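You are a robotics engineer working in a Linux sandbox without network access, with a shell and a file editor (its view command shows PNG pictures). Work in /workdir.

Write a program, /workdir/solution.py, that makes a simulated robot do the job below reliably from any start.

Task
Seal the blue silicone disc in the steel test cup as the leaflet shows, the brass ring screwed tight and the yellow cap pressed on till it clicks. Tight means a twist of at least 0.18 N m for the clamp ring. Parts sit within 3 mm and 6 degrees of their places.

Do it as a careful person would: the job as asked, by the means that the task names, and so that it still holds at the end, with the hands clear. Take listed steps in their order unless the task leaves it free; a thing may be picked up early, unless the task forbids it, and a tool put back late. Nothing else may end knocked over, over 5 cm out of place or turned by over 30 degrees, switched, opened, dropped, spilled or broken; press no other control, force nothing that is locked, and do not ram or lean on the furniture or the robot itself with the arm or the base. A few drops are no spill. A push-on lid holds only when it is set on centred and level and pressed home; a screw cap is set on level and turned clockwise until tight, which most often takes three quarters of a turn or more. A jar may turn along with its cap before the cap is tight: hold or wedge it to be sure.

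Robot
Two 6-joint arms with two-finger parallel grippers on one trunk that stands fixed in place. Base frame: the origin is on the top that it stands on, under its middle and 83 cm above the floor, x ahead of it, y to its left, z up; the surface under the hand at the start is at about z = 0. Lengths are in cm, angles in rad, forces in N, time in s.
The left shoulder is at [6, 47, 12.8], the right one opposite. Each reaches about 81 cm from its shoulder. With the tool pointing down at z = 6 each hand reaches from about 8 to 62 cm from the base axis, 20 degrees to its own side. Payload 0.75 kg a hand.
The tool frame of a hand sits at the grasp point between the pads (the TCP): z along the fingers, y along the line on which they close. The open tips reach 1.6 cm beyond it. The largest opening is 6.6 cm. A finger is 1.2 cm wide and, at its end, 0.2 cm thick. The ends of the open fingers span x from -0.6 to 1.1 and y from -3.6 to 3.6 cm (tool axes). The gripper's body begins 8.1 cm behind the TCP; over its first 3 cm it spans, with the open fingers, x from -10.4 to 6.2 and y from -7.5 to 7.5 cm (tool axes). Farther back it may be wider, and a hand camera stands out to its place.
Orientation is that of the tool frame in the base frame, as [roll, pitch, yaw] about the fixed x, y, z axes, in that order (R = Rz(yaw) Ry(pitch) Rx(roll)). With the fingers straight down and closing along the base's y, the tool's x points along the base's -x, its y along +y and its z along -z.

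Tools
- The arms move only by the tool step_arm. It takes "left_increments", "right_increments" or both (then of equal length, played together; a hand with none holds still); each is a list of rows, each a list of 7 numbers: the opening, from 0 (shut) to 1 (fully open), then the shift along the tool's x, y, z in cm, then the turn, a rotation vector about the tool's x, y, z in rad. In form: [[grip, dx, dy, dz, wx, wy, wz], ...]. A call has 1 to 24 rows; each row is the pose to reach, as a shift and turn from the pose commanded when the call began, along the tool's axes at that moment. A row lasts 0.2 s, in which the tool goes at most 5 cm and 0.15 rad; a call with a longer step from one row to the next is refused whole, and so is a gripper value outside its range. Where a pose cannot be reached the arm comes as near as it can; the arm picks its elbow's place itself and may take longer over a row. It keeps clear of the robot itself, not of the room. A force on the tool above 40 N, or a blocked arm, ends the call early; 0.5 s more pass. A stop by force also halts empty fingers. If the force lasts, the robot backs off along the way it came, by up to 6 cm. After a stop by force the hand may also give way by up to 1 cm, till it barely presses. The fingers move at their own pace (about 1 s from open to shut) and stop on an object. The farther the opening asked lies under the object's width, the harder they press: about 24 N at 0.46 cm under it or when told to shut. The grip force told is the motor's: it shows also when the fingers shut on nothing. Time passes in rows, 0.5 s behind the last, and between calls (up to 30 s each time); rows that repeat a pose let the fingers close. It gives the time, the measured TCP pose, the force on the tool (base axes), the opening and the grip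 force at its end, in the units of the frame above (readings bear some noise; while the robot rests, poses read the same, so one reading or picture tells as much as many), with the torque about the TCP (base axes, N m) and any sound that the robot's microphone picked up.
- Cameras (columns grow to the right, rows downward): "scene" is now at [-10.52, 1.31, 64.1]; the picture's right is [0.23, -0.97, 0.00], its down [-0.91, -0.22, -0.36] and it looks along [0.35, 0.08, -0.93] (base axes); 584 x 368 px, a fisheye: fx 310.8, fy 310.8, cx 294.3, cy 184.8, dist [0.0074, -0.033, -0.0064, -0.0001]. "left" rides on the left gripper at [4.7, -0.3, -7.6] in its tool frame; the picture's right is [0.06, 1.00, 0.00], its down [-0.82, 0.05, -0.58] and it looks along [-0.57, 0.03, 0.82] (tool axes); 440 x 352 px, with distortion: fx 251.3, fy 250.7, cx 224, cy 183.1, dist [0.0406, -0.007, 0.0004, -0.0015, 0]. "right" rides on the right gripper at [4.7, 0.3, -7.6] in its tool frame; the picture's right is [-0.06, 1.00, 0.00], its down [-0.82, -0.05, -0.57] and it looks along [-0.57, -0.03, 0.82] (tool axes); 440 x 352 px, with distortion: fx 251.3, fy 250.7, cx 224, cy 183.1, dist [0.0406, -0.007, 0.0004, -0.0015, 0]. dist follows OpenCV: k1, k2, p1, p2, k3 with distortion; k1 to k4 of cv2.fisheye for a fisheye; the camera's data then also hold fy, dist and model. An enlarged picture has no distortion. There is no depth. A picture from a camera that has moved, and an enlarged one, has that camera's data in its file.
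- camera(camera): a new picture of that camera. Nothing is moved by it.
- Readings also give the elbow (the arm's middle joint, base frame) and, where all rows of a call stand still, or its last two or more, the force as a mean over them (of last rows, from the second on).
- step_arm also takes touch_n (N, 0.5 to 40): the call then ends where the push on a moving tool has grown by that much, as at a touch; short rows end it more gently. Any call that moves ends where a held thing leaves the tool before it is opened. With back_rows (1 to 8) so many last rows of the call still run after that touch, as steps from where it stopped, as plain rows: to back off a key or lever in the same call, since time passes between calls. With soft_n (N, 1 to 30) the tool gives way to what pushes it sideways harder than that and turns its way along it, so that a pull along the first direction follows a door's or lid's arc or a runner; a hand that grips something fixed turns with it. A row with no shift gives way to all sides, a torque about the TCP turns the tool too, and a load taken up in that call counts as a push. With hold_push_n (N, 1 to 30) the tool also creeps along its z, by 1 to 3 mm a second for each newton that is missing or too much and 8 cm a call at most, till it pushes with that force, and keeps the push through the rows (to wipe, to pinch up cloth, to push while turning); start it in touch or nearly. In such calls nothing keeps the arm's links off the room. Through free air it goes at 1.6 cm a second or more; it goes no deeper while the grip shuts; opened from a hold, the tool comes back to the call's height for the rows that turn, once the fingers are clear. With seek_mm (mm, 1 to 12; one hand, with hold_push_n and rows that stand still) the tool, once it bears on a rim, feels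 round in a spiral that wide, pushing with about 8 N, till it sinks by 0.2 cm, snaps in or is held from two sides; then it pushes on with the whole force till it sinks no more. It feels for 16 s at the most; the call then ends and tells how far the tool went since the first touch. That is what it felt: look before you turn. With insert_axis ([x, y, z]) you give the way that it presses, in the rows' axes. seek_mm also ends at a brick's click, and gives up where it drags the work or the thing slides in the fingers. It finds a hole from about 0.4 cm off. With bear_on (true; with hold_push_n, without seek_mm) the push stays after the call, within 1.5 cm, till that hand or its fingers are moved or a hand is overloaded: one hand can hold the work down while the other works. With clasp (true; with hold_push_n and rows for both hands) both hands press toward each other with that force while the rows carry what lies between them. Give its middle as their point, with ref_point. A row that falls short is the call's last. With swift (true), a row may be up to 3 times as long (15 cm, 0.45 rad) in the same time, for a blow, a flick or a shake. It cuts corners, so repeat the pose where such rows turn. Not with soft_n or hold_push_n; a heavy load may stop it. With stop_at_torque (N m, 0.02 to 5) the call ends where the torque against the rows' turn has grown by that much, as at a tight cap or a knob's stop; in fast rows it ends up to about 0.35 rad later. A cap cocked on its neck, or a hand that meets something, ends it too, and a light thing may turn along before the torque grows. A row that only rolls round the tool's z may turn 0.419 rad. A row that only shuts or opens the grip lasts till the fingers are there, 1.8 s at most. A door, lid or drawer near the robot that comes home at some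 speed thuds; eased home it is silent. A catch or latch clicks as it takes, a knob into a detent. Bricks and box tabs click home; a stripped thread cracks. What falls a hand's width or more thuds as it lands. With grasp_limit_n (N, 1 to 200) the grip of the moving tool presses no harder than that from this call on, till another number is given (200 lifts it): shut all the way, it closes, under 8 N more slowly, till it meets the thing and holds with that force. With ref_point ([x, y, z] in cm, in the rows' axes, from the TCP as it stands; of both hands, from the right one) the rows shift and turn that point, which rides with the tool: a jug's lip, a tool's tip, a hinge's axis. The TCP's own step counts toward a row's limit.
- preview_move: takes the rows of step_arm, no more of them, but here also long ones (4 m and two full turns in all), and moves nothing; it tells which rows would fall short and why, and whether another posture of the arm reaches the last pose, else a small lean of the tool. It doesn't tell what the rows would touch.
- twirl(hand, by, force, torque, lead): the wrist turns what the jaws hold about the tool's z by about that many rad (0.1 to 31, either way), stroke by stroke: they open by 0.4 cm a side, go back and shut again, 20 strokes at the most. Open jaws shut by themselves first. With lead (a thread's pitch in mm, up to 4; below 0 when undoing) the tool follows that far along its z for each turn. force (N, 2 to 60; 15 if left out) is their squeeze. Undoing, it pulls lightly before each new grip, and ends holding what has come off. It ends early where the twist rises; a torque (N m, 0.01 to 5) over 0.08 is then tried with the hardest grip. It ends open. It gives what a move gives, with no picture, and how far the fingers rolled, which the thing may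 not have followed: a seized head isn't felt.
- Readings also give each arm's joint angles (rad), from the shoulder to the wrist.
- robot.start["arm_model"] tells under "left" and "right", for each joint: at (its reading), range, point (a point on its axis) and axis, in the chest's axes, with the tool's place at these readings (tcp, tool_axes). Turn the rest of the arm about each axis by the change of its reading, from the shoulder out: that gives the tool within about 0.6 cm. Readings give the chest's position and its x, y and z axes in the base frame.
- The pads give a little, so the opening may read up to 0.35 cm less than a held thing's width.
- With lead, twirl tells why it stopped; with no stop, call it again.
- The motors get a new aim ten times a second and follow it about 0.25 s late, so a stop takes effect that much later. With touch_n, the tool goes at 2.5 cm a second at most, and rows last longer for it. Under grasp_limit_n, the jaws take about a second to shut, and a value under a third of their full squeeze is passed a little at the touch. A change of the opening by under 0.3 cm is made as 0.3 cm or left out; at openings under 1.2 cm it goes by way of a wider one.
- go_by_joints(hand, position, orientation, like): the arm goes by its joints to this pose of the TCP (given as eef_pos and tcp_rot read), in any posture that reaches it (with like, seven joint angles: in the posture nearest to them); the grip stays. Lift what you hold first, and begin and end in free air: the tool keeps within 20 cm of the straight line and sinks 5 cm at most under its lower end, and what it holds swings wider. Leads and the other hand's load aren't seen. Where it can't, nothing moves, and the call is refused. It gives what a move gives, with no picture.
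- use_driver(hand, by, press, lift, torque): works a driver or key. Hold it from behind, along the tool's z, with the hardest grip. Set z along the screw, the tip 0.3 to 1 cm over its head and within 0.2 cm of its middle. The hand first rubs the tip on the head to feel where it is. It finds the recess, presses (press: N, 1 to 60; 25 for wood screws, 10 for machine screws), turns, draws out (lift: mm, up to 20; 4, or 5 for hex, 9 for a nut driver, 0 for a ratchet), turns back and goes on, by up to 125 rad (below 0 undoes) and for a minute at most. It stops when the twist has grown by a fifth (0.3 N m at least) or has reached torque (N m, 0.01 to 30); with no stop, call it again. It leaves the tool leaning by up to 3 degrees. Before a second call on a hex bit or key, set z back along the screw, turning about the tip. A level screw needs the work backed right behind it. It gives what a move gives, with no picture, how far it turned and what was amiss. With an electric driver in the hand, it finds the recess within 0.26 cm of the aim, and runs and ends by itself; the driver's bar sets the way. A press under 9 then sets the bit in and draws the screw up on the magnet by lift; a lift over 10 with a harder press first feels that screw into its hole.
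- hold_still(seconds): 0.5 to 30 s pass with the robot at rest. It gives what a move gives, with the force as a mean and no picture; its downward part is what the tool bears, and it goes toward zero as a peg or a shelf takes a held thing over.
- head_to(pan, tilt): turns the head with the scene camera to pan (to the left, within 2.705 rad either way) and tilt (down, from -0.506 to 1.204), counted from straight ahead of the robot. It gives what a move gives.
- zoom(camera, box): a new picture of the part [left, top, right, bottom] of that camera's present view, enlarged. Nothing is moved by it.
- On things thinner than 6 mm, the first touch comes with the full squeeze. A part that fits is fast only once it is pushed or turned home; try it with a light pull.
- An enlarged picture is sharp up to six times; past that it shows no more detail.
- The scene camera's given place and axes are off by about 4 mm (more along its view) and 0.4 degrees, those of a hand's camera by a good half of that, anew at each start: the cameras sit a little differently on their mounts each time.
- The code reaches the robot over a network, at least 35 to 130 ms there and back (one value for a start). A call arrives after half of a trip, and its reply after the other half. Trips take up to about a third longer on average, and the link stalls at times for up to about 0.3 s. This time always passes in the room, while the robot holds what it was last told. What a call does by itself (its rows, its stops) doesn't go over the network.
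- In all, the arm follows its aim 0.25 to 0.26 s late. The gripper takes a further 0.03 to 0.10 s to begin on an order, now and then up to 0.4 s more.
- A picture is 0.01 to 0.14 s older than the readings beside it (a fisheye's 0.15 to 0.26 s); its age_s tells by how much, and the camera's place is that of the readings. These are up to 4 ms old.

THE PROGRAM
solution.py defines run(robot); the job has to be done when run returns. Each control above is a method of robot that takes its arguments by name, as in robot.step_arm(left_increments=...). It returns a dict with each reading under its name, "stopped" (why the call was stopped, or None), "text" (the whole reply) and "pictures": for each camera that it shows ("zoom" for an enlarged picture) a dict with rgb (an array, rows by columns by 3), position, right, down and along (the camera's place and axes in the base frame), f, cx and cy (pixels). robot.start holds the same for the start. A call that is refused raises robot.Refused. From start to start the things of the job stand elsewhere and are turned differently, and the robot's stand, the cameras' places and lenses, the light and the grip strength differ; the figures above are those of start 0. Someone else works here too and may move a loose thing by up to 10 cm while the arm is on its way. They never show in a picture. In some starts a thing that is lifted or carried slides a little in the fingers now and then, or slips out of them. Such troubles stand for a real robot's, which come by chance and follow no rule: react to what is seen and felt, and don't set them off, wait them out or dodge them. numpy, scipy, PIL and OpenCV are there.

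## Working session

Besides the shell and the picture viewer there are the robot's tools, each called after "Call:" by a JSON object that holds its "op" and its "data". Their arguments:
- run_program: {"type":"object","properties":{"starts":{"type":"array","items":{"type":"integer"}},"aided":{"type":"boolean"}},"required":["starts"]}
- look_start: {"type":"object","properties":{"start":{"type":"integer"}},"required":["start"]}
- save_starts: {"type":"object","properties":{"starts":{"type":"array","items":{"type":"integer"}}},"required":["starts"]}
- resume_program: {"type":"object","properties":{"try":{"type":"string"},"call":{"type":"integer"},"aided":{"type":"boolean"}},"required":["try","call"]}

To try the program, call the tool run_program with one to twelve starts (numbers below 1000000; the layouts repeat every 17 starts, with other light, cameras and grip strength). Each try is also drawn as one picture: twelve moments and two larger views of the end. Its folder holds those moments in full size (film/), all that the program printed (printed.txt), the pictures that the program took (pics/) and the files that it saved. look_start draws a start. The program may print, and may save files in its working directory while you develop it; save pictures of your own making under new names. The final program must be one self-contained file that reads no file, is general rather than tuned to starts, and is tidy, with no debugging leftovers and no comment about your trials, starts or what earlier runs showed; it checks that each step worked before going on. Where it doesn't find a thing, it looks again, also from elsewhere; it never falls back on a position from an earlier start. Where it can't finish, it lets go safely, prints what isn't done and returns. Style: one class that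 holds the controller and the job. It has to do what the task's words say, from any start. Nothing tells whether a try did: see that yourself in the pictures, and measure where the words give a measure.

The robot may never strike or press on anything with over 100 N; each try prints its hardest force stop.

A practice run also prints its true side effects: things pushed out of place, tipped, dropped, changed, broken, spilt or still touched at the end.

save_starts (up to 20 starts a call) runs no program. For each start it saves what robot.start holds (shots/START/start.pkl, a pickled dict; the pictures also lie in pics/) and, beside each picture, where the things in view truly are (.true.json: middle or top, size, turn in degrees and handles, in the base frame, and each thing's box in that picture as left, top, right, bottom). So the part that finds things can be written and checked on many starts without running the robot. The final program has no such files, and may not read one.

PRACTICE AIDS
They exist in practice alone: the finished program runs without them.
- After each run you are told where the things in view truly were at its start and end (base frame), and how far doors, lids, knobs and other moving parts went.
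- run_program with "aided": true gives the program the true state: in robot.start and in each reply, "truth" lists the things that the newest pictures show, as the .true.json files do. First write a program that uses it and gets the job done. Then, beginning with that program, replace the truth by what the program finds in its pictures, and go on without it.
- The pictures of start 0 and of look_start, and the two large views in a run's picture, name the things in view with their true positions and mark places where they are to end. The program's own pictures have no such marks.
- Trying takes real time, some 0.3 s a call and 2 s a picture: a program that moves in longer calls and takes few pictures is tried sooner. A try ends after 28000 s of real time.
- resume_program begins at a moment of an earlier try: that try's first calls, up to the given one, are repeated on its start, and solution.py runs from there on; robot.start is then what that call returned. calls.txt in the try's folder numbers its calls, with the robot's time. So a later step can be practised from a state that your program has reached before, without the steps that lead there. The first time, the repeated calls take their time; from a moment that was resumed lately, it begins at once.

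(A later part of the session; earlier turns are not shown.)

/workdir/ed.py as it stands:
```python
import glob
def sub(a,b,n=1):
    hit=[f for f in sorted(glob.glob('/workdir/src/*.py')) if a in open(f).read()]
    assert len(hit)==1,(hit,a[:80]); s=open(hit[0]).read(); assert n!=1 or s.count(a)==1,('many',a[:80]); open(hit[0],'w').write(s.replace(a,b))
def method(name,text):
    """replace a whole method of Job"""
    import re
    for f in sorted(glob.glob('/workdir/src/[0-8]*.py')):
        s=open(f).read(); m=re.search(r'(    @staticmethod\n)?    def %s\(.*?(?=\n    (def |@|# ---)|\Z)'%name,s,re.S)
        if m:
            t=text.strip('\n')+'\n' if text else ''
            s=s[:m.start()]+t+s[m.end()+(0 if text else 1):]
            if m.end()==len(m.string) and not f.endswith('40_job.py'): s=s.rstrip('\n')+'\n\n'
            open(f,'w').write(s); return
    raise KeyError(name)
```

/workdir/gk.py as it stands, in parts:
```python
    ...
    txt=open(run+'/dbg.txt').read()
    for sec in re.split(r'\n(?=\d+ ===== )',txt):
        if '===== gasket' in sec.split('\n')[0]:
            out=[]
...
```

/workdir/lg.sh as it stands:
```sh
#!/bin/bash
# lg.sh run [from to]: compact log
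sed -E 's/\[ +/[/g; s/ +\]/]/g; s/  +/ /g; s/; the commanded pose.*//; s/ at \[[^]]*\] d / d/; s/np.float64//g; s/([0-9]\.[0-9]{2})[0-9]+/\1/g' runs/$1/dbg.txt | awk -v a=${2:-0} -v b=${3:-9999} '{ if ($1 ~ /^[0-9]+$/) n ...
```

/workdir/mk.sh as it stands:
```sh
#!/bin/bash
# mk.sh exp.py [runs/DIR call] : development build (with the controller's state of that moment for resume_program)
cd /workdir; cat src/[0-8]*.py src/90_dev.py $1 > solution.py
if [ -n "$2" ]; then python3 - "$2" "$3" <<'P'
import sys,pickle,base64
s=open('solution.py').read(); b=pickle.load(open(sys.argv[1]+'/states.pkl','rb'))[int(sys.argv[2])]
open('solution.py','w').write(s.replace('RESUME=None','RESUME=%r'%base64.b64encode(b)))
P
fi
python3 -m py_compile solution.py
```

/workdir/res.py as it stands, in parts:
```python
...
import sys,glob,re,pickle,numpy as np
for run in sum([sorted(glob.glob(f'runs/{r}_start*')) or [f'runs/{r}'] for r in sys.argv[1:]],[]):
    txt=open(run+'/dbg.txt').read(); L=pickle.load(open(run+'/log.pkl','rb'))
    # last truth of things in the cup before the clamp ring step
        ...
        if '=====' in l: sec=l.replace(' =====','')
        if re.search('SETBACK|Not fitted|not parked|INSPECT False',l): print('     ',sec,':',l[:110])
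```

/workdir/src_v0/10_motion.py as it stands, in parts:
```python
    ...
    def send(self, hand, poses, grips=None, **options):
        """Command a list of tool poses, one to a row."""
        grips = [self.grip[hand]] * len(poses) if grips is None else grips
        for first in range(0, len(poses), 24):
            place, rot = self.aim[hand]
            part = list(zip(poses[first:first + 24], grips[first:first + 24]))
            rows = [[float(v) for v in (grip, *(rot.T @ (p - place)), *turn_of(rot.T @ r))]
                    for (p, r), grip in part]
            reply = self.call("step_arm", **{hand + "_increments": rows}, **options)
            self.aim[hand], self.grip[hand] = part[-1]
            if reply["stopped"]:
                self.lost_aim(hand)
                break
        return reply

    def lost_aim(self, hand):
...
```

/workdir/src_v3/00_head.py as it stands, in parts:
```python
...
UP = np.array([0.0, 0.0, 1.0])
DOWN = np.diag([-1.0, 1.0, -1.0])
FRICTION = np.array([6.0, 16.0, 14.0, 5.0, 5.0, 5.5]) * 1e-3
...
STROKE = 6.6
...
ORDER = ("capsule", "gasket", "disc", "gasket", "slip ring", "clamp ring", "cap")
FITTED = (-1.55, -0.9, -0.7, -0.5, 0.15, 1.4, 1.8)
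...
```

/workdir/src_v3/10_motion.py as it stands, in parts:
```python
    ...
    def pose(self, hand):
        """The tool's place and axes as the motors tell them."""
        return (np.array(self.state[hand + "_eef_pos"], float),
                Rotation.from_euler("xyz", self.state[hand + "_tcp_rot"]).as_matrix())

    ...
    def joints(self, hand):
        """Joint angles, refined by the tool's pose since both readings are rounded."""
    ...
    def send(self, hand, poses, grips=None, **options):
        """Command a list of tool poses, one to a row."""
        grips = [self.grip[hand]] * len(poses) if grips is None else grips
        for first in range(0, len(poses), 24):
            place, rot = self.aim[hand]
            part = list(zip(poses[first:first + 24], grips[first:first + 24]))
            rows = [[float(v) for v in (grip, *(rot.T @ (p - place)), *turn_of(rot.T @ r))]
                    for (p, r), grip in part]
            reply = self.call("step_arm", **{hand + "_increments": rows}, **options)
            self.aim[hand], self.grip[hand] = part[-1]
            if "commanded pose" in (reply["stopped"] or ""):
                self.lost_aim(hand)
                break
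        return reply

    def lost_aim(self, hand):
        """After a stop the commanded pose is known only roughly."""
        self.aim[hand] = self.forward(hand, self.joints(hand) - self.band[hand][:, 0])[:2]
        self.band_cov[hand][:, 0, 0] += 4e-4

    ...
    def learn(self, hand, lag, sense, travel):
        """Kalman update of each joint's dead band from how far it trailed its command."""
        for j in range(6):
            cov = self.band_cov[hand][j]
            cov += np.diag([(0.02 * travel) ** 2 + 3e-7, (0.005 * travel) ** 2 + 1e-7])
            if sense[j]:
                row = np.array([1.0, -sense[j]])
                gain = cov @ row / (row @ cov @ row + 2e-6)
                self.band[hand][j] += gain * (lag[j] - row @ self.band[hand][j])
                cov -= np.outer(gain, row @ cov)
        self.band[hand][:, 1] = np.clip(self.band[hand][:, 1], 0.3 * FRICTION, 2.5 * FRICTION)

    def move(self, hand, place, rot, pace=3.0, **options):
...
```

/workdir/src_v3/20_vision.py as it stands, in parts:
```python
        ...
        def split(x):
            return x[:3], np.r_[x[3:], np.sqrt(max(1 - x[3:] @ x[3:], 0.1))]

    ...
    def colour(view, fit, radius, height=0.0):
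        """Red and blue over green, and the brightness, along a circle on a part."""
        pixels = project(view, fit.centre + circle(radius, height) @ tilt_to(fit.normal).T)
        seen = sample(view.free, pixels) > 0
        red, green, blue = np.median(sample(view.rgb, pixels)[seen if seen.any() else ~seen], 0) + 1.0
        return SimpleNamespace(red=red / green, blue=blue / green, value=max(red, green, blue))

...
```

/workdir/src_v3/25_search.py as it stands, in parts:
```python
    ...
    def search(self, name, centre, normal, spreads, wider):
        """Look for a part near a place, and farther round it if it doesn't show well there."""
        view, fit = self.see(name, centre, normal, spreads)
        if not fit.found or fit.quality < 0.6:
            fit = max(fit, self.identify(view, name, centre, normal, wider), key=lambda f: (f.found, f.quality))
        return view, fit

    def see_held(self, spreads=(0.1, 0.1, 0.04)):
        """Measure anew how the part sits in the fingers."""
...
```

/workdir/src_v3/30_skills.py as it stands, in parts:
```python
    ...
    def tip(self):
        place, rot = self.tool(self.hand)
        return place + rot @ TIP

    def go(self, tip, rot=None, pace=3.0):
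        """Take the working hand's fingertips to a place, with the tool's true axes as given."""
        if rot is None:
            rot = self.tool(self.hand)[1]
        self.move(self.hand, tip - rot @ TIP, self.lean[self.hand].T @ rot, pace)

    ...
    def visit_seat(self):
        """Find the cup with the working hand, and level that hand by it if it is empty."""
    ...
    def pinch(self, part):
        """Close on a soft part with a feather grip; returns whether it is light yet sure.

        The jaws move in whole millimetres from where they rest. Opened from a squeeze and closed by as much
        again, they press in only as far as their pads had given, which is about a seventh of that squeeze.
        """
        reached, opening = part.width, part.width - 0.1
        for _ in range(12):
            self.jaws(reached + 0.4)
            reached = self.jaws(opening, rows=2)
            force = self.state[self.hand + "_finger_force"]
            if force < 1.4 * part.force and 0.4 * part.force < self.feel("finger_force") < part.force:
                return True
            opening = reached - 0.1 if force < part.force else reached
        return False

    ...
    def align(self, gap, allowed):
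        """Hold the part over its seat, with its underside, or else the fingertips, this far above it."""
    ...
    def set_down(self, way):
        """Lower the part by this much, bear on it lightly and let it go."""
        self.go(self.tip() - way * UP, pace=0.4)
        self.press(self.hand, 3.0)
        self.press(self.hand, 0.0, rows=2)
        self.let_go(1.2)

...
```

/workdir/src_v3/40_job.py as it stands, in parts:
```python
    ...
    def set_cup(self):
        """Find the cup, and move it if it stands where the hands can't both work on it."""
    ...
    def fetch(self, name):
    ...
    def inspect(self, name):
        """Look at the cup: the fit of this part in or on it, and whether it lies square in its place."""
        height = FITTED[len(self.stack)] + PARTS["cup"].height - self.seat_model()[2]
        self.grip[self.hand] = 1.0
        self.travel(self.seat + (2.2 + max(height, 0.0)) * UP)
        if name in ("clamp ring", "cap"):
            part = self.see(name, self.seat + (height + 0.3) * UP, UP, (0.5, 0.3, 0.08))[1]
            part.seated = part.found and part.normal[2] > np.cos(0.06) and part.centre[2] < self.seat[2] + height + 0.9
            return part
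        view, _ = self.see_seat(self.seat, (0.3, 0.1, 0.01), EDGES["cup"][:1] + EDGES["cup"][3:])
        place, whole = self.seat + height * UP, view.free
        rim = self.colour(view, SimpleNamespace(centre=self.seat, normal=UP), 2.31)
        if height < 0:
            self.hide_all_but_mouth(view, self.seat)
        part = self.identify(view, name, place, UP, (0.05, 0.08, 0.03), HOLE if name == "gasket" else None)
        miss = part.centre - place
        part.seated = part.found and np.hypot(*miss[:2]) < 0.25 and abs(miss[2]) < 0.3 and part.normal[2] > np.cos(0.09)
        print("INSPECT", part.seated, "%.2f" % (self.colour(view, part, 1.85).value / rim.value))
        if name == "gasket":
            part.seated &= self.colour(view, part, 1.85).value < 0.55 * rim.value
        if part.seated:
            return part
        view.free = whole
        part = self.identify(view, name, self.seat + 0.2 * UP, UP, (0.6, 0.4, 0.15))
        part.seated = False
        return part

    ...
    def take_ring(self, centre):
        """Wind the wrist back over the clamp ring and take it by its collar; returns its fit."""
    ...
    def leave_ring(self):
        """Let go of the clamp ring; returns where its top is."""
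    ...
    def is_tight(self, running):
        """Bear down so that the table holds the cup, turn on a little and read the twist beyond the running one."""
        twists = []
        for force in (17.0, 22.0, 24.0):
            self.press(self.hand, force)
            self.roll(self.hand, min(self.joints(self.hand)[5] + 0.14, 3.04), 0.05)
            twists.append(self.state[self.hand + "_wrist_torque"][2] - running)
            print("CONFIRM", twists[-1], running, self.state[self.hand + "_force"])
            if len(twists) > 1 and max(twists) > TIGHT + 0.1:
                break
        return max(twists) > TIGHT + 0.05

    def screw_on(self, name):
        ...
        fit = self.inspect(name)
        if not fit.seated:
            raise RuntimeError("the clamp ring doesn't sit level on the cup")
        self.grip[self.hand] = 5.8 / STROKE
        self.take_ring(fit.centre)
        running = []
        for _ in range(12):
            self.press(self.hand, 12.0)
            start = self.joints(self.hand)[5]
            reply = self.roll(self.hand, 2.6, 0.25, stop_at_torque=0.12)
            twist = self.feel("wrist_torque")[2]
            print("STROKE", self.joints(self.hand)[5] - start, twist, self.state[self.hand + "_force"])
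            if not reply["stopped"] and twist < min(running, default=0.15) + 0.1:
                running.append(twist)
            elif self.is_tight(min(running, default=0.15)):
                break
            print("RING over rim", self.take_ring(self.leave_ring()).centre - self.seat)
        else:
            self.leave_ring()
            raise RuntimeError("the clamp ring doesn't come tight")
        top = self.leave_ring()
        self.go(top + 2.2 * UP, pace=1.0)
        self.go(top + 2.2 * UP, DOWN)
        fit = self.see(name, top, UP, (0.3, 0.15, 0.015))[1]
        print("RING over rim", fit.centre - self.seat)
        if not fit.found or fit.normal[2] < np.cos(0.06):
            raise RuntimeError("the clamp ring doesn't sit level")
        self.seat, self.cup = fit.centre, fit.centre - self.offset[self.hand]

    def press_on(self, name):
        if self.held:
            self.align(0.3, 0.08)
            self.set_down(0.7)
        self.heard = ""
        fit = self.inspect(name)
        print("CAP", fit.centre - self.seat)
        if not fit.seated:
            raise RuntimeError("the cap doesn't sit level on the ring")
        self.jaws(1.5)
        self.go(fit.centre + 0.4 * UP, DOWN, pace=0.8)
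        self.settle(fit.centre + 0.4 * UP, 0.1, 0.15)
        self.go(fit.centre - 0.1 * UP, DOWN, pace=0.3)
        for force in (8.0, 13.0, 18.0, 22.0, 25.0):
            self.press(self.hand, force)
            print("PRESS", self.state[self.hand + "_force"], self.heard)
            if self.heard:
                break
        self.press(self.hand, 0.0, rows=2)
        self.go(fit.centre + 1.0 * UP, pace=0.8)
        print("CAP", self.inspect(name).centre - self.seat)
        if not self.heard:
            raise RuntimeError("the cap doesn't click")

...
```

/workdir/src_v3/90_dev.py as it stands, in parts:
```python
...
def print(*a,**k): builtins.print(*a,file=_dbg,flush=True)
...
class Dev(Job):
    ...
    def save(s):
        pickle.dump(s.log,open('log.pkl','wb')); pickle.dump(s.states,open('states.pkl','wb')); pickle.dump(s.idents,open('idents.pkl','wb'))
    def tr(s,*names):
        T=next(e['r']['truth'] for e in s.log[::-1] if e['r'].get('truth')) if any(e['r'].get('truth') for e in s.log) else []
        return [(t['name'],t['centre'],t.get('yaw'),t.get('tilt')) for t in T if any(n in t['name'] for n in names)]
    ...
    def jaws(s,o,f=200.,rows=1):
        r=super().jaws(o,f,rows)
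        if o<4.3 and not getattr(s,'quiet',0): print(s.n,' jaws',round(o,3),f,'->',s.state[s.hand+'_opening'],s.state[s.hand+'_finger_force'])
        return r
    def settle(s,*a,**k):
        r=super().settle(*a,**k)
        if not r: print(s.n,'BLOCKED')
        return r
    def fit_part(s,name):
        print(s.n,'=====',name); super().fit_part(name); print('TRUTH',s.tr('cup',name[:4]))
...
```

```bash
cd /workdir && python3 - <<'E'
from ed import *
method('lost_aim','')
sub('''            if "commanded pose" in (reply["stopped"] or ""):
                self.lost_aim(hand)
                break
''','''            if reply["stopped"]:
                self.aim[hand] = self.pose(hand)
                self.band_cov[hand][:, 0, 0] += 2e-4
                break
''')
sub('''        self.band[hand][:, 1] = np.clip(self.band[hand][:, 1], 0.3 * FRICTION, 2.5 * FRICTION)
''','''        self.band[hand][:, 0] = np.clip(self.band[hand][:, 0], -0.04, 0.04)
        self.band[hand][:, 1] = np.clip(self.band[hand][:, 1], 0.3 * FRICTION, 2.5 * FRICTION)
''')
sub('''        for _ in range(12):
            self.jaws(reached + 0.4)''','''        for attempt in range(12):
            self.jaws(reached + 0.4)''')
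sub('''            opening = reached - 0.1 if force < part.force else reached
''','''            chatters = force > 18.0
            opening = reached + (0.1 * (-1) ** attempt if chatters else -0.1 * (force < part.force))
''')
sub('''        print("INSPECT", part.seated, "%.2f" % (self.colour(view, part, 1.85).value / rim.value))
''','')
sub('''            print("CONFIRM", twists[-1], running, self.state[self.hand + "_force"])
''','')
sub('''            start = self.joints(self.hand)[5]
''','')
sub('''            print("STROKE", self.joints(self.hand)[5] - start, twist, self.state[self.hand + "_force"])
''','')
sub('''            print("RING over rim", self.take_ring(self.leave_ring()).centre - self.seat)
''','''            self.take_ring(self.leave_ring())
''')
sub('''        print("RING over rim", fit.centre - self.seat)
        if not fit.found or fit.normal[2] < np.cos(0.06):
            raise RuntimeError("the clamp ring doesn't sit level")
''','''        if not fit.found or fit.normal[2] < np.cos(0.06) or fit.centre[2] - self.seat[2] > FITTED[5] + 0.35:
            raise RuntimeError("the clamp ring is not level and down on the cup")
''')
method('press_on','''    def press_on(self, name):
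        if self.held:
            self.align(0.3, 0.08)
            self.heard = ""
            self.set_down(0.7)
        fit = self.inspect(name)
        if not fit.seated:
            raise RuntimeError("the cap doesn't sit level on the ring")
        self.jaws(1.5)
        self.go(fit.centre + 0.4 * UP, DOWN, pace=0.8)
        self.settle(fit.centre + 0.4 * UP, 0.1, 0.15)
        self.go(fit.centre - 0.1 * UP, DOWN, pace=0.3)
        for force in (8.0, 13.0, 18.0, 22.0, 25.0, 28.0, 31.0):
            if self.clicked() or self.press(self.hand, force)["stopped"]:
                break
        self.press(self.hand, 0.0, rows=2)
        self.go(fit.centre + 1.0 * UP, pace=0.8)
        if not self.inspect(name).seated or not self.clicked():
            raise RuntimeError("the cap doesn't click home")

    def clicked(self):
        return "snap" in self.heard or "click" in self.heard
''')
method('fit_part','''    def try_part(self, name):
        """Find out where the cup and the part are, and go on from there till the part is fitted."""
        if self.held:
            self.see_held()
        if self.cup is None:
            self.set_cup()
        if self.lifted and self.seat is None:
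            self.visit_seat()
        if not self.held and not (self.lifted and self.inspect(name).found):
            self.fetch(name)
        {"clamp ring": self.screw_on, "cap": self.press_on}.get(name, self.drop_in)(name)

    def fit_part(self, name):
        self.lifted = False
        for tries_left in reversed(range(10)):
            try:
                self.try_part(name)
                self.stack.append(name)
                return
            except RuntimeError:
                if not tries_left:
                    raise
                self.tiles = []
                if self.held is None:
                    self.jaws(STROKE)
''')
sub('''    def fit_part(s,name):''','''    def try_part(s,name):
        try: super().try_part(name)
        except RuntimeError as e: print('SETBACK',str(e)[:70],'@%d'%s.n); raise
    def inspect(s,name):
        f=super().inspect(name); print('INSPECT',bool(f.seated),name,bool(f.found),f.centre-s.seat); return f
    def is_tight(s,running):
        s.running=running; r=super().is_tight(running); s.running=None; return r
    def roll(s,h,a,step=.4,**k):
        q=s.joints(h)[5]; r=super().roll(h,a,step,**k); t=s.state[h+'_wrist_torque'][2]
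        if step==.05: print('CONFIRM %.2f'%(t-s.running),s.running,s.state[h+'_force'])
        if step==.25: print('STROKE %.1f %.2f'%(s.joints(h)[5]-q,t),s.state[h+'_force'])
        return r
    def press(s,h,f,rows=4,**k):
        r=super().press(h,f,rows,**k)
        if len(s.stack)==6 and f>3: print('PRESS',f,s.state[h+'_force'],s.heard)
        return r
    def fit_part(s,name):''')
E
cat > drop.py <<'E'
class Dropper(Dev):
    """opens the jaws once per part somewhere on the way to the cup"""
    def __init__(s,robot):
        super().__init__(robot); s.rng=np.random.default_rng(int(abs(robot.start['left_eef_pos'][0])*1000)+SEED); s.dropped=set(); s.armed=False
    def carry(s,tip,rot):
        k=len(s.stack)
        if k in WHICH and k not in s.dropped:
            s.dropped.add(k); s.armed=True; s.togo=s.rng.uniform(0.03,1.0)*(np.hypot(*(s.tip()-tip)[:2])+4)
        try: super().carry(tip,rot)
        finally: s.armed=False
    def send(s,hand,poses,grips=None,**o):
        if s.armed and hand==s.hand:
            p=s.aim[hand][0]
            for i,(q,_) in enumerate(poses):
                s.togo-=np.linalg.norm(q-p); p=q
                if s.togo<0:
                    s.armed=False; g=s.grip[hand]; poses=poses[:i+2]; wide=min((s.held.width+.5)/STROKE,1)
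                    r=super().send(hand,poses,[g]*i+[wide]*(len(poses)-i)); super().send(hand,[s.aim[hand]]*2,[wide]*2)
                    if s.held.width<1 or s.held.name=='gasket' : super().send(hand,[s.aim[hand]]*2,[g]*2)
                    print('DROP',s.held.name,'at',s.tip(),'@%d'%s.n); raise RuntimeError('forced drop')
        return super().send(hand,poses,grips,**o)
    def survey(s,effort):
        super().survey(effort); print('SURVEY',effort,[(a[-6:],b,d) for a,b,c,d in s.tr(ORDER[len(s.stack)][:4])])
def run(robot):
    j=Dropper(robot)
    try: j.run()
    finally: j.save()
SEED=0; WHICH=range(7)
E
sed -i "s/'SETBACK|Not fitted/'DROP|SURVEY [1-9]|SETBACK (?!forced)|Not fitted/" res.py; ./mk.sh drop.py; grep -n "lost_aim" src/*
```

```text
(no output)
```

```bash
cd /workdir && python3 - <<'E'
from ed import *
sub("self.jaws(reached + 0.4)","self.jaws(max(reached, opening) + 0.4)")
E
./mk.sh drop.py
```

```text
(no output)
```

Call:
{"op": "run_program", "data": {"starts": [51,52,53,54,55,56,57,58], "aided": true}}

```text
start 51: the program ran to its end; ended at 727 s after 463 calls; force stops 0; side effects: none; picture: runs/054_start51/film.png
truly, at the start (base frame, cm): test cup middle [2.5, -23.5, 2.2], turned -140.0 degrees; desiccant capsule middle [29.5, 14.4, 1.8], turned -78.0 degrees; flat gasket middle [22.2, 12.9, 1.7], turned -78.0 degrees; silicone disc middle [23.8, 5.1, 1.7], turned -78.0 degrees; flat gasket middle [31.1, 6.6, 1.7], turned -78.0 degrees; slip ring middle [21.6, -14.4, 2.0], turned -89.0 degrees; clamp ring middle [38.6, -27.2, 1.2], turned -127.0 degrees; dust cap middle [11.1, 6.5, 0.6], turned -108.0 degrees; rubber strip middle [35.0, 60.0, 1.9], turned -180.0 degrees; parts board middle [35.0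, 60.5, 0.8], turned -180.0 degrees; strip fixture middle [54.0, 58.8, 3.7], turned -180.0 degrees; wiring chart middle [65.0, 42.8, 17.6], turned -180.0 degrees; table sign middle [54.0, 28.0, 5.5], turned -174.0 degrees; sealed button tin middle [23.5, -42.5, 1.7], turned -97.0 degrees; sealed pad case middle [32.2, -42.5, 1.6], turned -86.0 degrees; parts board middle [27.0, -42.5, 0.4], turned -90.0 degrees
truly, at the end (base frame, cm): test cup middle [18.3, -5.1, 2.2], turned -140.0 degrees; flat gasket middle [18.3, -5.1, 3.4], turned -79.0 degrees; silicone disc middle [18.4, -5.1, 3.6], turned -102.0 degrees; flat gasket middle [24.8, 0.1, 0.8], turned -93.0 degrees; slip ring middle [21.6, -14.4, 2.0], turned -89.0 degrees; clamp ring middle [38.6, -27.2, 1.2], turned -127.0 degrees; dust cap middle [11.1, 6.5, 0.6], turned -108.0 degrees; sealed button tin middle [23.5, -42.5, 1.7], turned -97.0 degrees; parts board middle [27.0, -42.5, 0.4], turned -90.0 degrees; sealed pad case middle [32.2, -42.5, 1.6], turned -86.0 degrees; parts board middle [24.6, -18.3, 0.9], turned -89.0 degrees; parts board middle [25.9, 9.5, 0.9], turned -78.0 degrees; rubber strip middle [35.0, 60.0, 1.9], turned -180.0 degrees; parts board middle [35.0, 60.5, 0.8], turned -180.0 degrees; table sign middle [54.0, 28.0, 5.5], turned -174.0 degrees
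truly, parts that move: sixth island drawer slides from 0 (shut) to 360 (open) mm: 0 at the start, 0 to 0 on the way, 0 at the end

start 52: the program ran to its end; ended at 1234 s after 790 calls; force stops 0; side effects: none; picture: runs/054_start52/film.png
truly, at the start (base frame, cm): test cup middle [22.9, -5.2, 2.2], turned -177.0 degrees; desiccant capsule middle [30.1, 24.3, 1.8], turned -97.0 degrees; flat gasket middle [22.6, 25.2, 1.7], turned -97.0 degrees; silicone disc middle [21.6, 17.3, 1.7], turned -97.0 degrees; flat gasket middle [29.1, 16.4, 1.7], turned -97.0 degrees; slip ring middle [21.5, -15.6, 2.0], turned -97.0 degrees; clamp ring middle [27.8, -20.3, 2.0], turned -98.0 degrees; dust cap middle [14.8, -29.0, 1.0], turned -149.0 degrees; parts board middle [24.0, -19.9, 0.9], turned -97.0 degrees; parts board middle [25.1, 20.9, 0.9], turned -97.0 degrees; table sign middle [54.0, 28.0, 5.5], turned -174.0 degrees; leaflet middle [67.3, -6.1, 13.3], turned -102.0 degrees; sealed pad case middle [32.2, -42.5, 1.6], turned -86.0 degrees; parts board middle [27.0, -42.5, 0.4], turned -90.0 degrees; sealed button tin middle [23.5, -42.5, 1.7], turned -97.0 degrees
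truly, at the end (base frame, cm): test cup middle [23.2, -5.3, 2.2], turned -176.0 degrees; desiccant capsule middle [23.2, -5.1, 2.0], turned -105.0 degrees; flat gasket middle [23.2, -5.3, 3.4], turned -89.0 degrees; silicone disc middle [23.2, -5.3, 3.6], turned -53.0 degrees; flat gasket middle [27.8, 9.5, 0.1], turned -164.0 degrees; slip ring middle [21.5, -15.6, 2.0], turned -97.0 degrees; clamp ring middle [27.8, -20.3, 2.0], turned -98.0 degrees; dust cap middle [14.8, -29.0, 1.0], turned -149.0 degrees; sealed button tin middle [23.5, -42.5, 1.7], turned -97.0 degrees; parts board middle [27.0, -42.5, 0.4], turned -90.0 degrees; sealed pad case middle [32.2, -42.5, 1.6], turned -86.0 degrees; parts board middle [24.0, -19.9, 0.9], turned -97.0 degrees; parts board middle [25.1, 20.9, 0.9], turned -97.0 degrees; rubber strip middle [35.0, 60.0, 1.9], turned 180.0 degrees; parts board middle [35.0, 60.5, 0.8], turned 180.0 degrees; table sign middle [54.0, 28.0, 5.5], turned -174.0 degrees
truly, parts that move: sixth island drawer slides from 0 (shut) to 360 (open) mm: 0 at the start, 0 to 0 on the way, 0 at the end

start 53: the program ran to its end; ended at 1063 s after 724 calls; force stops 0; side effects: none; picture: runs/054_start53/film.png
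truly, at the start (base frame, cm): test cup middle [22.3, -0.8, 2.2], turned -104.0 degrees; desiccant capsule middle [31.2, 24.9, 1.8], turned -103.0 degrees; flat gasket middle [23.9, 26.6, 1.7], turned -103.0 degrees; silicone disc middle [22.1, 18.8, 1.7], turned -103.0 degrees; flat gasket middle [29.4, 17.1, 1.7], turned -103.0 degrees; slip ring middle [20.5, -16.6, 2.0], turned -98.0 degrees; clamp ring middle [27.7, -30.7, 1.8], turned 91.0 degrees; dust cap middle [8.0, -9.7, 0.6], turned -115.0 degrees; parts board middle [25.9, 22.0, 0.9], turned -103.0 degrees; parts board middle [22.9, -21.0, 0.9], turned -98.0 degrees; table sign middle [54.0, 28.0, 5.5], turned -174.0 degrees; sealed pad case middle [32.2, -42.5, 1.6], turned -86.0 degrees; sealed button tin middle [23.5, -42.5, 1.7], turned -97.0 degrees; parts board middle [27.0, -42.5, 0.4], turned -90.0 degrees; wiring chart middle [65.0, 42.7, 17.6], turned 180.0 degrees
truly, at the end (base frame, cm): test cup middle [22.0, -1.1, 2.2], turned -146.0 degrees; desiccant capsule middle [21.9, -1.1, 2.0], turned -174.0 degrees; flat gasket middle [21.9, -1.2, 3.8], turned -168.0 degrees; clamp ring middle [22.0, -1.1, 4.6], turned -166.0 degrees; dust cap middle [22.0, -1.1, 5.6], turned -111.0 degrees; sealed button tin middle [23.5, -42.5, 1.7], turned -97.0 degrees; parts board middle [27.0, -42.5, 0.4], turned -90.0 degrees; sealed pad case middle [32.2, -42.5, 1.6], turned -86.0 degrees; parts board middle [25.8, 22.1, 0.9], turned -103.0 degrees; parts board middle [22.9, -21.0, 0.9], turned -98.0 degrees; rubber strip middle [35.0, 60.0, 1.9], turned 180.0 degrees; parts board middle [35.0, 60.5, 0.8], turned 180.0 degrees; table sign middle [54.0, 28.0, 5.5], turned -174.0 degrees
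truly, parts that move: sixth island drawer slides from 0 (shut) to 360 (open) mm: 0 at the start, 0 to 0 on the way, 0 at the end

start 54: the program ran to its end; ended at 1132 s after 760 calls; force stops 0; side effects: none; picture: runs/054_start54/film.png
truly, at the start (base frame, cm): test cup middle [11.7, 12.3, 2.2], turned -98.0 degrees; desiccant capsule middle [30.0, 17.7, 1.8], turned -88.0 degrees; flat gasket middle [22.5, 17.5, 1.7], turned -88.0 degrees; silicone disc middle [22.7, 9.5, 1.7], turned -88.0 degrees; flat gasket middle [30.2, 9.7, 1.7], turned -88.0 degrees; slip ring middle [18.0, -15.9, 2.0], turned -100.0 degrees; clamp ring middle [29.6, -29.9, 1.6], turned 29.0 degrees; dust cap middle [10.3, 2.2, 0.6], turned -56.0 degrees; parts board middle [20.2, -20.4, 0.9], turned -100.0 degrees; parts board middle [25.6, 13.6, 0.9], turned -88.0 degrees; table sign middle [54.0, 28.0, 5.5], turned -174.0 degrees; sealed pad case middle [32.2, -42.5, 1.6], turned -86.0 degrees; leaflet middle [71.8, -11.6, 13.3], turned -104.0 degrees; parts board middle [27.0, -42.5, 0.4], turned -90.0 degrees; sealed button tin middle [23.5, -42.5, 1.7], turned -97.0 degrees
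truly, at the end (base frame, cm): test cup middle [18.2, -2.5, 2.2], turned 99.0 degrees; desiccant capsule middle [18.2, -2.5, 2.0], turned 110.0 degrees; flat gasket middle [18.1, -2.5, 3.8], turned -94.0 degrees; silicone disc middle [18.1, -2.5, 3.6], turned 105.0 degrees; flat gasket middle [18.1, -2.6, 3.4], turned 107.0 degrees; clamp ring middle [18.2, -2.5, 4.6], turned -145.0 degrees; dust cap middle [18.2, -2.5, 5.6], turned -31.0 degrees; sealed button tin middle [23.5, -42.5, 1.7], turned -97.0 degrees; parts board middle [27.0, -42.5, 0.4], turned -90.0 degrees; sealed pad case middle [32.2, -42.5, 1.6], turned -86.0 degrees; parts board middle [20.2, -20.4, 0.9], turned -100.0 degrees; parts board middle [25.6, 13.6, 0.9], turned -88.0 degrees; rubber strip middle [35.0, 60.0, 1.9], turned 180.0 degrees; parts board middle [35.0, 60.5, 0.8], turned 180.0 degrees; table sign middle [54.0, 28.0, 5.5], turned -174.0 degrees
truly, parts that move: sixth island drawer slides from 0 (shut) to 360 (open) mm: 0 at the start, 0 to 0 on the way, 0 at the end

start 55: the program ran to its end; ended at 804 s after 588 calls; force stops 0; side effects: none; picture: runs/054_start55/film.png
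truly, at the start (base frame, cm): test cup middle [24.9, 4.6, 2.2], turned -5.0 degrees; desiccant capsule middle [28.3, 28.8, 1.8], turned -68.0 degrees; flat gasket middle [21.4, 26.1, 1.7], turned -68.0 degrees; silicone disc middle [24.3, 18.6, 1.7], turned -68.0 degrees; flat gasket middle [31.3, 21.4, 1.7], turned -68.0 degrees; slip ring middle [14.8, -14.3, 2.0], turned -99.0 degrees; clamp ring middle [39.9, -28.8, 1.2], turned 58.0 degrees; dust cap middle [15.0, 2.3, 0.6], turned 91.0 degrees; parts board middle [25.6, 23.5, 0.9], turned -68.0 degrees; parts board middle [17.2, -18.7, 0.9], turned -99.0 degrees; table sign middle [54.0, 28.0, 5.5], turned -174.0 degrees; leaflet middle [67.1, -8.5, 13.3], turned -104.0 degrees; sealed pad case middle [32.2, -42.5, 1.6], turned -86.0 degrees; parts board middle [27.0, -42.5, 0.4], turned -90.0 degrees; sealed button tin middle [23.5, -42.5, 1.7], turned -97.0 degrees
truly, at the end (base frame, cm): test cup middle [24.9, 4.6, 2.2], turned -5.0 degrees; desiccant capsule middle [25.0, 4.5, 2.0], turned -70.0 degrees; flat gasket middle [24.5, 12.2, 0.7], turned -57.0 degrees; silicone disc middle [24.9, 4.6, 3.6], turned -16.0 degrees; flat gasket middle [25.0, 4.5, 3.4], turned -69.0 degrees; slip ring middle [14.8, -14.3, 2.0], turned -99.0 degrees; clamp ring middle [39.9, -28.8, 1.2], turned 58.0 degrees; dust cap middle [15.0, 2.3, 0.6], turned 91.0 degrees; sealed button tin middle [23.5, -42.5, 1.7], turned -97.0 degrees; parts board middle [27.0, -42.5, 0.4], turned -90.0 degrees; sealed pad case middle [32.2, -42.5, 1.6], turned -86.0 degrees; parts board middle [26.1, 22.9, 0.9], turned -68.0 degrees; parts board middle [17.2, -18.7, 0.9], turned -99.0 degrees; rubber strip middle [35.0, 60.0,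 1.9], turned 180.0 degrees; parts board middle [35.0, 60.5, 0.8], turned 180.0 degrees; table sign middle [54.0, 28.0, 5.5], turned -174.0 degrees
truly, parts that move: sixth island drawer slides from 0 (shut) to 360 (open) mm: 0 at the start, 0 to 0 on the way, 0 at the end

start 56: the program ran to its end; ended at 883 s after 571 calls; force stops 0; side effects: none; picture: runs/054_start56/film.png
truly, at the start (base frame, cm): test cup middle [17.4, 2.8, 2.2], turned -23.0 degrees; desiccant capsule middle [28.4, 25.8, 1.8], turned -78.0 degrees; flat gasket middle [21.1, 24.3, 1.7], turned -78.0 degrees; silicone disc middle [22.8, 16.4, 1.7], turned -78.0 degrees; flat gasket middle [30.1, 18.0, 1.7], turned -78.0 degrees; slip ring middle [22.8, -13.9, 2.0], turned -123.0 degrees; clamp ring middle [29.5, -29.3, 1.6], turned 22.0 degrees; dust cap middle [13.7, -24.9, 1.1], turned 28.0 degrees; parts board middle [23.1, -18.9, 0.9], turned -123.0 degrees; parts board middle [24.9, 21.0, 0.9], turned -78.0 degrees; table sign middle [54.0, 28.0, 5.5], turned -174.0 degrees; sealed pad case middle [32.2, -42.5, 1.6], turned -86.0 degrees; parts board middle [27.0, -42.5, 0.4], turned -90.0 degrees; sealed button tin middle [23.5, -42.5, 1.7], turned -97.0 degrees
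truly, at the end (base frame, cm): test cup middle [17.3, 3.1, 2.2], turned -46.0 degrees; desiccant capsule middle [17.4, 3.2, 2.0], turned -114.0 degrees; silicone disc middle [17.3, 3.1, 3.6], turned -104.0 degrees; flat gasket middle [17.3, 3.1, 3.4], turned -102.0 degrees; clamp ring middle [17.3, 3.1, 4.6], turned 68.0 degrees; dust cap middle [17.3, 3.1, 5.6], turned -35.0 degrees; sealed button tin middle [23.5, -42.5, 1.7], turned -97.0 degrees; parts board middle [27.0, -42.5, 0.4], turned -90.0 degrees; sealed pad case middle [32.2, -42.5, 1.6], turned -86.0 degrees; parts board middle [24.9, 21.0, 0.9], turned -78.0 degrees; parts board middle [23.2, -18.9, 0.9], turned -123.0 degrees; rubber strip middle [35.0, 60.0, 1.9], turned 180.0 degrees; parts board middle [35.0, 60.5, 0.8], turned 180.0 degrees; table sign middle [54.0, 28.0, 5.5], turned -174.0 degrees
truly, parts that move: sixth island drawer slides from 0 (shut) to 360 (open) mm: 0 at the start, 0 to 0 on the way, 0 at the end

start 57: the program ran to its end; ended at 1719 s after 1044 calls; force stops 0; side effects: none; picture: runs/054_start57/film.png
truly, at the start (base frame, cm): test cup middle [21.6, -0.3, 2.2], turned 150.0 degrees; desiccant capsule middle [30.0, 21.3, 1.8], turned -77.0 degrees; flat gasket middle [22.7, 19.6, 1.7], turned -77.0 degrees; silicone disc middle [24.5, 11.9, 1.7], turned -77.0 degrees; flat gasket middle [31.8, 13.6, 1.7], turned -77.0 degrees; slip ring middle [16.7, -14.3, 2.0], turned -90.0 degrees; clamp ring middle [33.3, -25.2, 1.2], turned -86.0 degrees; dust cap middle [13.5, -26.2, 1.4], turned -4.0 degrees; parts board middle [26.5, 16.4, 0.9], turned -77.0 degrees; parts board middle [19.7, -18.3, 0.9], turned -90.0 degrees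; table sign middle [54.0, 28.0, 5.5], turned -174.0 degrees; sealed pad case middle [32.2, -42.5, 1.6], turned -86.0 degrees; parts board middle [27.0, -42.5, 0.4], turned -90.0 degrees; sealed button tin middle [23.5, -42.5, 1.7], turned -97.0 degrees; leaflet middle [73.7, -2.9, 13.3], turned -97.0 degrees; wiring chart middle [65.0, 42.7, 17.6], turned 180.0 degrees
truly, at the end (base frame, cm): test cup middle [21.7, -0.4, 2.2], turned 107.0 degrees; desiccant capsule middle [21.8, -0.4, 2.0], turned -118.0 degrees; flat gasket middle [21.6, -0.4, 3.8], turned 127.0 degrees; silicone disc middle [21.7, -0.5, 3.6], turned -47.0 degrees; flat gasket middle [21.6, -0.5, 3.4], turned -118.0 degrees; clamp ring middle [21.7, -0.4, 4.6], turned -131.0 degrees; dust cap middle [21.7, -0.4, 5.6], turned -87.0 degrees; sealed button tin middle [23.5, -42.5, 1.7], turned -97.0 degrees; parts board middle [27.0, -42.5, 0.4], turned -90.0 degrees; sealed pad case middle [32.2, -42.5, 1.6], turned -86.0 degrees; parts board middle [26.5, 16.4, 0.9], turned -77.0 degrees; parts board middle [20.7, -15.3, 0.9], turned -91.0 degrees; rubber strip middle [35.0, 60.0, 1.9], turned 180.0 degrees; parts board middle [35.0, 60.5, 0.8], turned 180.0 degrees; table sign middle [54.0, 28.0, 5.5], turned -174.0 degrees
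truly, parts that move: sixth island drawer slides from 0 (shut) to 360 (open) mm: 0 at the start, 0 to 0 on the way, 0 at the end

start 58: the program ran to its end; ended at 917 s after 735 calls; force stops 0; side effects: none; picture: runs/054_start58/film.png
truly, at the start (base frame, cm): test cup middle [24.4, -5.4, 2.2], turned -154.0 degrees; desiccant capsule middle [30.5, 18.8, 1.8], turned -114.0 degrees; flat gasket middle [23.6, 22.0, 1.7], turned -114.0 degrees; silicone disc middle [20.3, 14.7, 1.7], turned -114.0 degrees; flat gasket middle [27.1, 11.6, 1.7], turned -114.0 degrees; slip ring middle [19.8, -17.6, 2.0], turned -90.0 degrees; clamp ring middle [36.7, -20.9, 1.2], turned -99.0 degrees; dust cap middle [11.3, -30.6, 0.6], turned -172.0 degrees; parts board middle [24.7, 17.1, 0.9], turned -114.0 degrees; table sign middle [54.0, 28.0, 5.5], turned -174.0 degrees; parts board middle [22.8, -21.6, 0.9], turned -90.0 degrees; leaflet middle [65.0, -11.3, 13.3], turned -106.0 degrees; wiring chart middle [65.0, 42.7, 17.6], turned 180.0 degrees; sealed pad case middle [32.2, -42.5, 1.6], turned -86.0 degrees; sealed button tin middle [23.5, -42.5, 1.7], turned -97.0 degrees; parts board middle [27.0, -42.5, 0.4], turned -90.0 degrees
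truly, at the end (base frame, cm): test cup middle [17.6, -4.8, 2.2], turned -149.0 degrees; silicone disc middle [17.6, -4.9, 3.6], turned -86.0 degrees; flat gasket middle [24.5, -1.6, 0.1], turned -124.0 degrees; slip ring middle [19.8, -17.6, 2.0], turned -90.0 degrees; clamp ring middle [36.7, -20.9, 1.2], turned -99.0 degrees; dust cap middle [11.3, -30.6, 0.6], turned -172.0 degrees; sealed button tin middle [23.5, -42.5, 1.7], turned -97.0 degrees; parts board middle [27.0, -42.5, 0.4], turned -90.0 degrees; sealed pad case middle [32.2, -42.5, 1.6], turned -86.0 degrees; parts board middle [22.8, -21.6, 0.9], turned -90.0 degrees; parts board middle [24.6, 9.5, 0.9], turned -108.0 degrees; rubber strip middle [35.0, 60.0, 1.9], turned 180.0 degrees; parts board middle [35.0, 60.5, 0.8], turned 180.0 degrees; table sign middle [54.0, 28.0, 5.5], turned -174.0 degrees
truly, parts that move: sixth island drawer slides from 0 (shut) to 360 (open) mm: 0 at the start, 0 to 0 on the way, 0 at the end
```

```bash
cd /workdir && cat > dr.py <<'E'
"""dr.py RUNNO: each forced or natural drop, where it landed (tilt), calls to recover, setbacks"""
import sys,glob,re,collections
for run in sum([sorted(glob.glob(f'runs/{r}_start*')) or [f'runs/{r}'] for r in sys.argv[1:]],[]):
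    txt=open(run+'/dbg.txt').read(); secs=re.split(r'\n(?=\d+ ===== )',txt); print('##',run[5:])
    for i,sec in enumerate(secs):
        n0=int(sec.split()[0]); n1=max([int(x) for x in re.findall(r'^(\d+) ',sec,re.M)])
        d=re.search(r'DROP.*?\n.*?(SURVEY \d (.*?)\n|\Z)',sec,re.S)
        sb=collections.Counter(re.sub(r'the (gasket|disc|capsule|slip ring|clamp ring|cap) ','',x) for x in re.findall(r'SETBACK (?!forced)(.*?) @',sec))
        print('  ',sec.split('\n')[0].replace('===== ',''),'+%d'%(n1-n0),(d[2] or '').replace("'",'') if d else '',dict(sb) or '', 'FAILED' if 'Not fitted' in sec else '')
E
python3 dr.py 054 | cut -c1-260
```

```text
## 054_start51
   0 capsule +99 [(apsule, [21.8, 1.5, 1.8], 0)] {'is not in the fingers': 1} 
   99 gasket +91 [(gasket, [22.1, 13.0, 1.7], 0), (gasket, [26.0, 2.5, 1.5], 16)] {'is not in the fingers': 1} 
   190 disc +106 [(e disc, [21.7, 1.5, 0.9], 0)] {'is not between the fingers': 1, 'is not in the fingers': 1} 
   296 gasket +166 [(gasket, [24.8, 0.1, 0.8], 19)] {'is not where it was seen': 2, 'is not in the fingers': 1, "doesn't lie in its place": 6} FAILED
## 054_start52
   0 capsule +70 [(apsule, [29.7, 22.1, 1.8], 0)] {'is not in the fingers': 1} 
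   70 gasket +257 [(gasket, [22.6, 25.2, 1.7], 0), (gasket, [28.7, 14.8, 1.5], 18)] {'is not in the fingers': 1, "doesn't lie in its place": 3} 
   327 disc +93 [(e disc, [21.8, 17.0, 1.7], 0)] {'is not in the fingers': 2, 'stopped in row 6 (left hand): the held thing left the tool; the comman': 1} 
   420 gasket +367 [(gasket, [23.6, -5.2, 3.4], 0), (gasket, [27.8, 9.5, 0.1], 0)] {'is not in the fingers': 1, "doesn't lie in its place": 7, 'is not where it was seen': 1} FAILED
## 054_start53
   0 capsule +63 [(apsule, [30.4, 22.8, 1.8], 0)] {'is not in the fingers': 1} 
   63 gasket +188 [(gasket, [23.9, 26.6, 1.7], 0), (gasket, [25.0, 7.9, 0.1], 0)] {'is not in the fingers': 2} 
   251 disc +68 [(e disc, [22.2, 5.3, 0.2], 3)] {'is not in the fingers': 1} 
   319 gasket +134 [(gasket, [24.8, 8.1, 0.1], 0)] {'is not in the fingers': 1} 
   453 slip ring +67 [(p ring, [21.3, -14.8, 1.7], 17)] {'is not in the fingers': 1} 
   520 clamp ring +128 [(p ring, [28.8, -30.3, 1.7], 12)] {'is not in the fingers': 1} 
   648 cap +75 [(apsule, [21.9, -1.0, 2.0], 0), (st cap, [7.7, -10.0, 0.6], 0)] {'is not in the fingers': 1} 
## 054_start54
   0 capsule +108 [(apsule, [27.4, 13.3, 1.8], 0)] {'is not in the fingers': 1} 
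   108 gasket +124 [(gasket, [22.6, 17.0, 1.7], 21), (gasket, [30.2, 9.7, 1.7], 0)] {'is not in the fingers': 1} 
   232 disc +64 [(e disc, [22.6, 9.8, 1.7], 0)] {'is not in the fingers': 1} 
   296 gasket +196 [(gasket, [22.9, 16.4, 1.6], 19), (gasket, [19.1, -2.7, 3.4], 0)] {'is not in the fingers': 1} 
   492 slip ring +64 [(p ring, [18.4, -13.4, 1.7], 16)] {'is not in the fingers': 1} 
   556 clamp ring +126 [(p ring, [25.1, -17.4, 2.0], 0)] {'is not in the fingers': 1} 
   682 cap +77 [(apsule, [18.2, -2.5, 2.0], 0), (st cap, [10.3, 2.5, 0.6], 0)] {'is not in the fingers': 1} 
## 054_start55
   0 capsule +68 [(apsule, [27.6, 21.6, 1.8], 0)] {'is not in the fingers': 1} 
   68 gasket +145 [(gasket, [23.7, 12.5, 0.6], 15), (gasket, [31.3, 21.4, 1.7], 0)] {'is not in the fingers': 2} 
   213 disc +96 [(e disc, [24.8, 12.1, 0.9], 16)] {'is not in the fingers': 2, 'stopped in row 8 (left hand): the held thing left the tool; the comman': 1} 
   309 gasket +277  {'is not where it was seen': 10} FAILED
## 054_start56
   0 capsule +70 [(apsule, [26.5, 21.3, 1.8], 0)] {'is not in the fingers': 1} 
   70 gasket +76 [(gasket, [21.0, 23.2, 1.6], 19), (gasket, [30.1, 18.0, 1.7], 0)] {'is not in the fingers': 1} 
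   146 disc +61 [(e disc, [22.6, 16.6, 1.7], 0)] {'is not in the fingers': 1} 
   207 gasket +86 [(gasket, [20.9, 21.6, 1.4], 15), (gasket, [17.4, 2.8, 3.4], 0)] {'is not in the fingers': 1} 
   293 slip ring +70 [(p ring, [19.8, -4.0, 0.4], 0)] {'is not in the fingers': 1} 
   363 clamp ring +132 [(p ring, [19.8, -7.8, 1.7], 11)] {'is not in the fingers': 1} 
   495 cap +75 [(apsule, [17.4, 3.2, 2.0], 0), (st cap, [15.3, -21.5, 1.4], 0)] {'is not in the fingers': 1} 
## 054_start57
   0 capsule +67 [(apsule, [27.2, 14.0, 1.8], 0)] {'is not in the fingers': 1} 
   67 gasket +196 [(gasket, [22.4, 18.2, 1.5], 18), (gasket, [31.8, 13.6, 1.7], 0)] {'is not in the fingers': 2, "doesn't lie in its place": 4} 
   263 disc +80 [(e disc, [23.2, 6.8, 0.9], 22)] {'is not in the fingers': 1, 'is not where it was seen': 1} 
   343 gasket +177 [(gasket, [22.1, 7.5, 0.9], 0), (gasket, [21.6, -0.2, 3.4], 0)] {'is not in the fingers': 1, "doesn't lie in its place": 4} 
   520 slip ring +321 [(p ring, [18.9, -7.3, 0.4], 0)] {'is not in the fingers': 1, "doesn't stay in the fingers": 4} 
   841 clamp ring +126 [(p ring, [33.2, -24.5, 1.2], 0)] {'is not in the fingers': 1} 
   967 cap +76 [(apsule, [21.8, -0.4, 2.0], 0), (st cap, [14.5, -24.4, 1.2], 16)] {'is not in the fingers': 1} 
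## 054_start58
   0 capsule +68 [(apsule, [26.6, 5.0, 1.0], 0)] {'is not in the fingers': 1} 
   68 gasket +78 [(gasket, [23.6, 22.0, 1.7], 0), (gasket, [25.7, 1.8, 0.1], 0)] {'is not in the fingers': 1} 
   146 disc +152 [(e disc, [20.9, 11.3, 0.9], 0)] {'is not in the fingers': 1, 'is not where it was seen': 1} 
   298 gasket +319  {'is nowhere to be seen': 9, 'the cup is not where it was seen': 1} FAILED
```

```bash
cd /workdir && ./lg.sh 054_start52 100 260 | grep -v "jaws\|feel" | cut -c1-140 | head -70
```

```text
128 159s gasket OK q0.84 s1.00 tool [0.11 0.15 -0.45] tilt [-0.3 -0.4] d[-0.08 0.14 0.01]
130 161s gasket OK q0.89 s1.00 tool [0.03 0.03 -0.44] tilt [-0. -0.3] d[0. -0. -0.02]
132 STOPPED stopped in row 2 (left hand): the held thing left the tool
153 185s gasket OK q0.88 s0.83 tool [-0.24 0.01 -0.43] tilt [-0.4 -0.4] d[0.23 -0.02 0.]
DROP gasket at [26.45 8.9 2.98] @160
SETBACK forced drop @160
161 193s gasket NO q0.04 s0.83 tool [-0.26 -0. -0.43] tilt [-0.7 -0.8] d[0.02 -0.01 0.01]
161 193s gasket NO q0.11 s0.90 tool [-0.27 -0.25 -0.41] tilt [-1.7 1.2] d[0.03 -0.26 -0.02]
SETBACK the gasket is not in the fingers @164
168 202s cup OK q0.96 s1.00 tool [0.1 -0.06 2.06] tilt [0. 0.] d[-0.01 -0.02 0.]
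168 202s gasket OK q0.97 s1.00 tool [0.14 -0.07 3.03] tilt [-0.7 -0.1] d[-0.04 -0. -0.07]
168 202s gasket OK q0.64 s1.00 tool [0.38 -0.08 1.85] tilt [-6.3 -0.7] d[-0.28 -0.02 0.01]
INSPECT False gasket True [-0.28 -0.02 0.21]
170 206s cup OK q0.93 s1.00 tool [-0.01 -0.24 1.78] tilt [0. 0.] d[0. -0.01 0.]
170 206s gasket OK q0.93 s1.00 tool [0.03 -0.25 2.74] tilt [-0.8 -0.3] d[-0.04 -0.01 -0.07]
170 206s gasket NO q0.69 s1.00 tool [0.05 -0.24 1.71] tilt [1.6 -0.] d[-0.05 -0. -0.13]
INSPECT False gasket False [-0.05 -0. 0.07]
SETBACK the gasket doesn't lie in its place @170
173 211s cup OK q0.95 s1.00 tool [0.04 0. 2.05] tilt [-0. 0.] d[0.01 0.01 0.02]
173 211s gasket OK q0.95 s1.00 tool [0.09 -0. 3.01] tilt [-0.8 -0.2] d[-0.04 -0.01 -0.06]
173 211s gasket OK q0.66 s1.00 tool [0.6 -0.05 0.75] tilt [-2.2 -1.4] d[-0.56 -0.04 1.09]
INSPECT False gasket True [-0.56 -0.04 1.29]
175 214s cup OK q0.94 s1.00 tool [0.04 -0.03 2.27] tilt [0.1 0.1] d[-0.03 -0. -0.]
175 214s gasket OK q0.95 s1.00 tool [0.08 -0.04 3.24] tilt [-0.7 -0.2] d[-0.04 -0.01 -0.06]
175 214s gasket NO q0.68 s1.00 tool [0.56 -0.15 1.13] tilt [-5.3 -4.7] d[-0.52 -0.12 0.95]
INSPECT False gasket False [-0.52 -0.12 1.15]
SETBACK the gasket doesn't lie in its place @175
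178 219s cup OK q0.95 s1.00 tool [-0.02 -0.01 2.26] tilt [-0. 0.] d[0.01 0. -0.01]
178 219s gasket OK q0.94 s1.00 tool [0.02 -0.01 3.22] tilt [-0.7 -0.3] d[-0.04 -0.01 -0.06]
178 219s gasket OK q0.65 s1.00 tool [0.5 -0.13 1.13] tilt [-5.6 -4.5] d[-0.52 -0.12 0.93]
INSPECT False gasket True [-0.52 -0.12 1.13]
180 223s cup OK q0.95 s1.00 tool [-0.02 -0.06 2.27] tilt [0.1 0.] d[-0. -0. 0.]
180 223s gasket OK q0.95 s1.00 tool [0.02 -0.06 3.24] tilt [-0.7 -0.2] d[-0.04 -0. -0.06]
180 223s gasket NO q0.74 s1.00 tool [0.45 -0.08 0.98] tilt [1.5 -0.] d[-0.47 -0.02 1.09]
INSPECT False gasket False [-0.47 -0.02 1.29]
SETBACK the gasket doesn't lie in its place @180
183 227s cup OK q0.95 s1.00 tool [0.02 -0.08 2.26] tilt [-0. -0.] d[0. 0.05 -0.02]
183 227s gasket OK q0.95 s1.00 tool [0.06 -0.09 3.23] tilt [-0.7 -0.2] d[-0.04 -0. -0.06]
183 227s gasket NO q0.66 s1.00 tool [0.54 -0.19 1.12] tilt [-5.3 -4.5] d[-0.51 -0.11 0.94]
INSPECT False gasket False [-0.51 -0.11 1.14]
SURVEY 0 [('gasket', [22.6, 25.2, 1.7], 0), ('gasket', [28.7, 14.8, 1.5], 18)]
188 FIND gasket [22.22 25.58 1.8]
191 240s gasket OK q1.00 s1.00 tool [-0.37 0.49 3.91] tilt [-0.3 -0.1] d[0.36 0.21 0.1]
193 243s gasket OK q0.99 s1.00 tool [0.2 0.42 0.73] tilt [-0.4 -0.4] d[-0.01 0.02 0.04]
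203 256s gasket OK q0.90 s1.00 tool [0.15 0.04 -0.38] tilt [-0.3 -0.4] d[-0.06 0.04 0.]
254 307s gasket OK q0.90 s1.00 tool [0.03 -0.05 -0.46] tilt [-0.3 -0.3] d[-0.09 -0.06 -0.01]
256 STOPPED stopped in row 2 (left hand): the held thing left the tool
```

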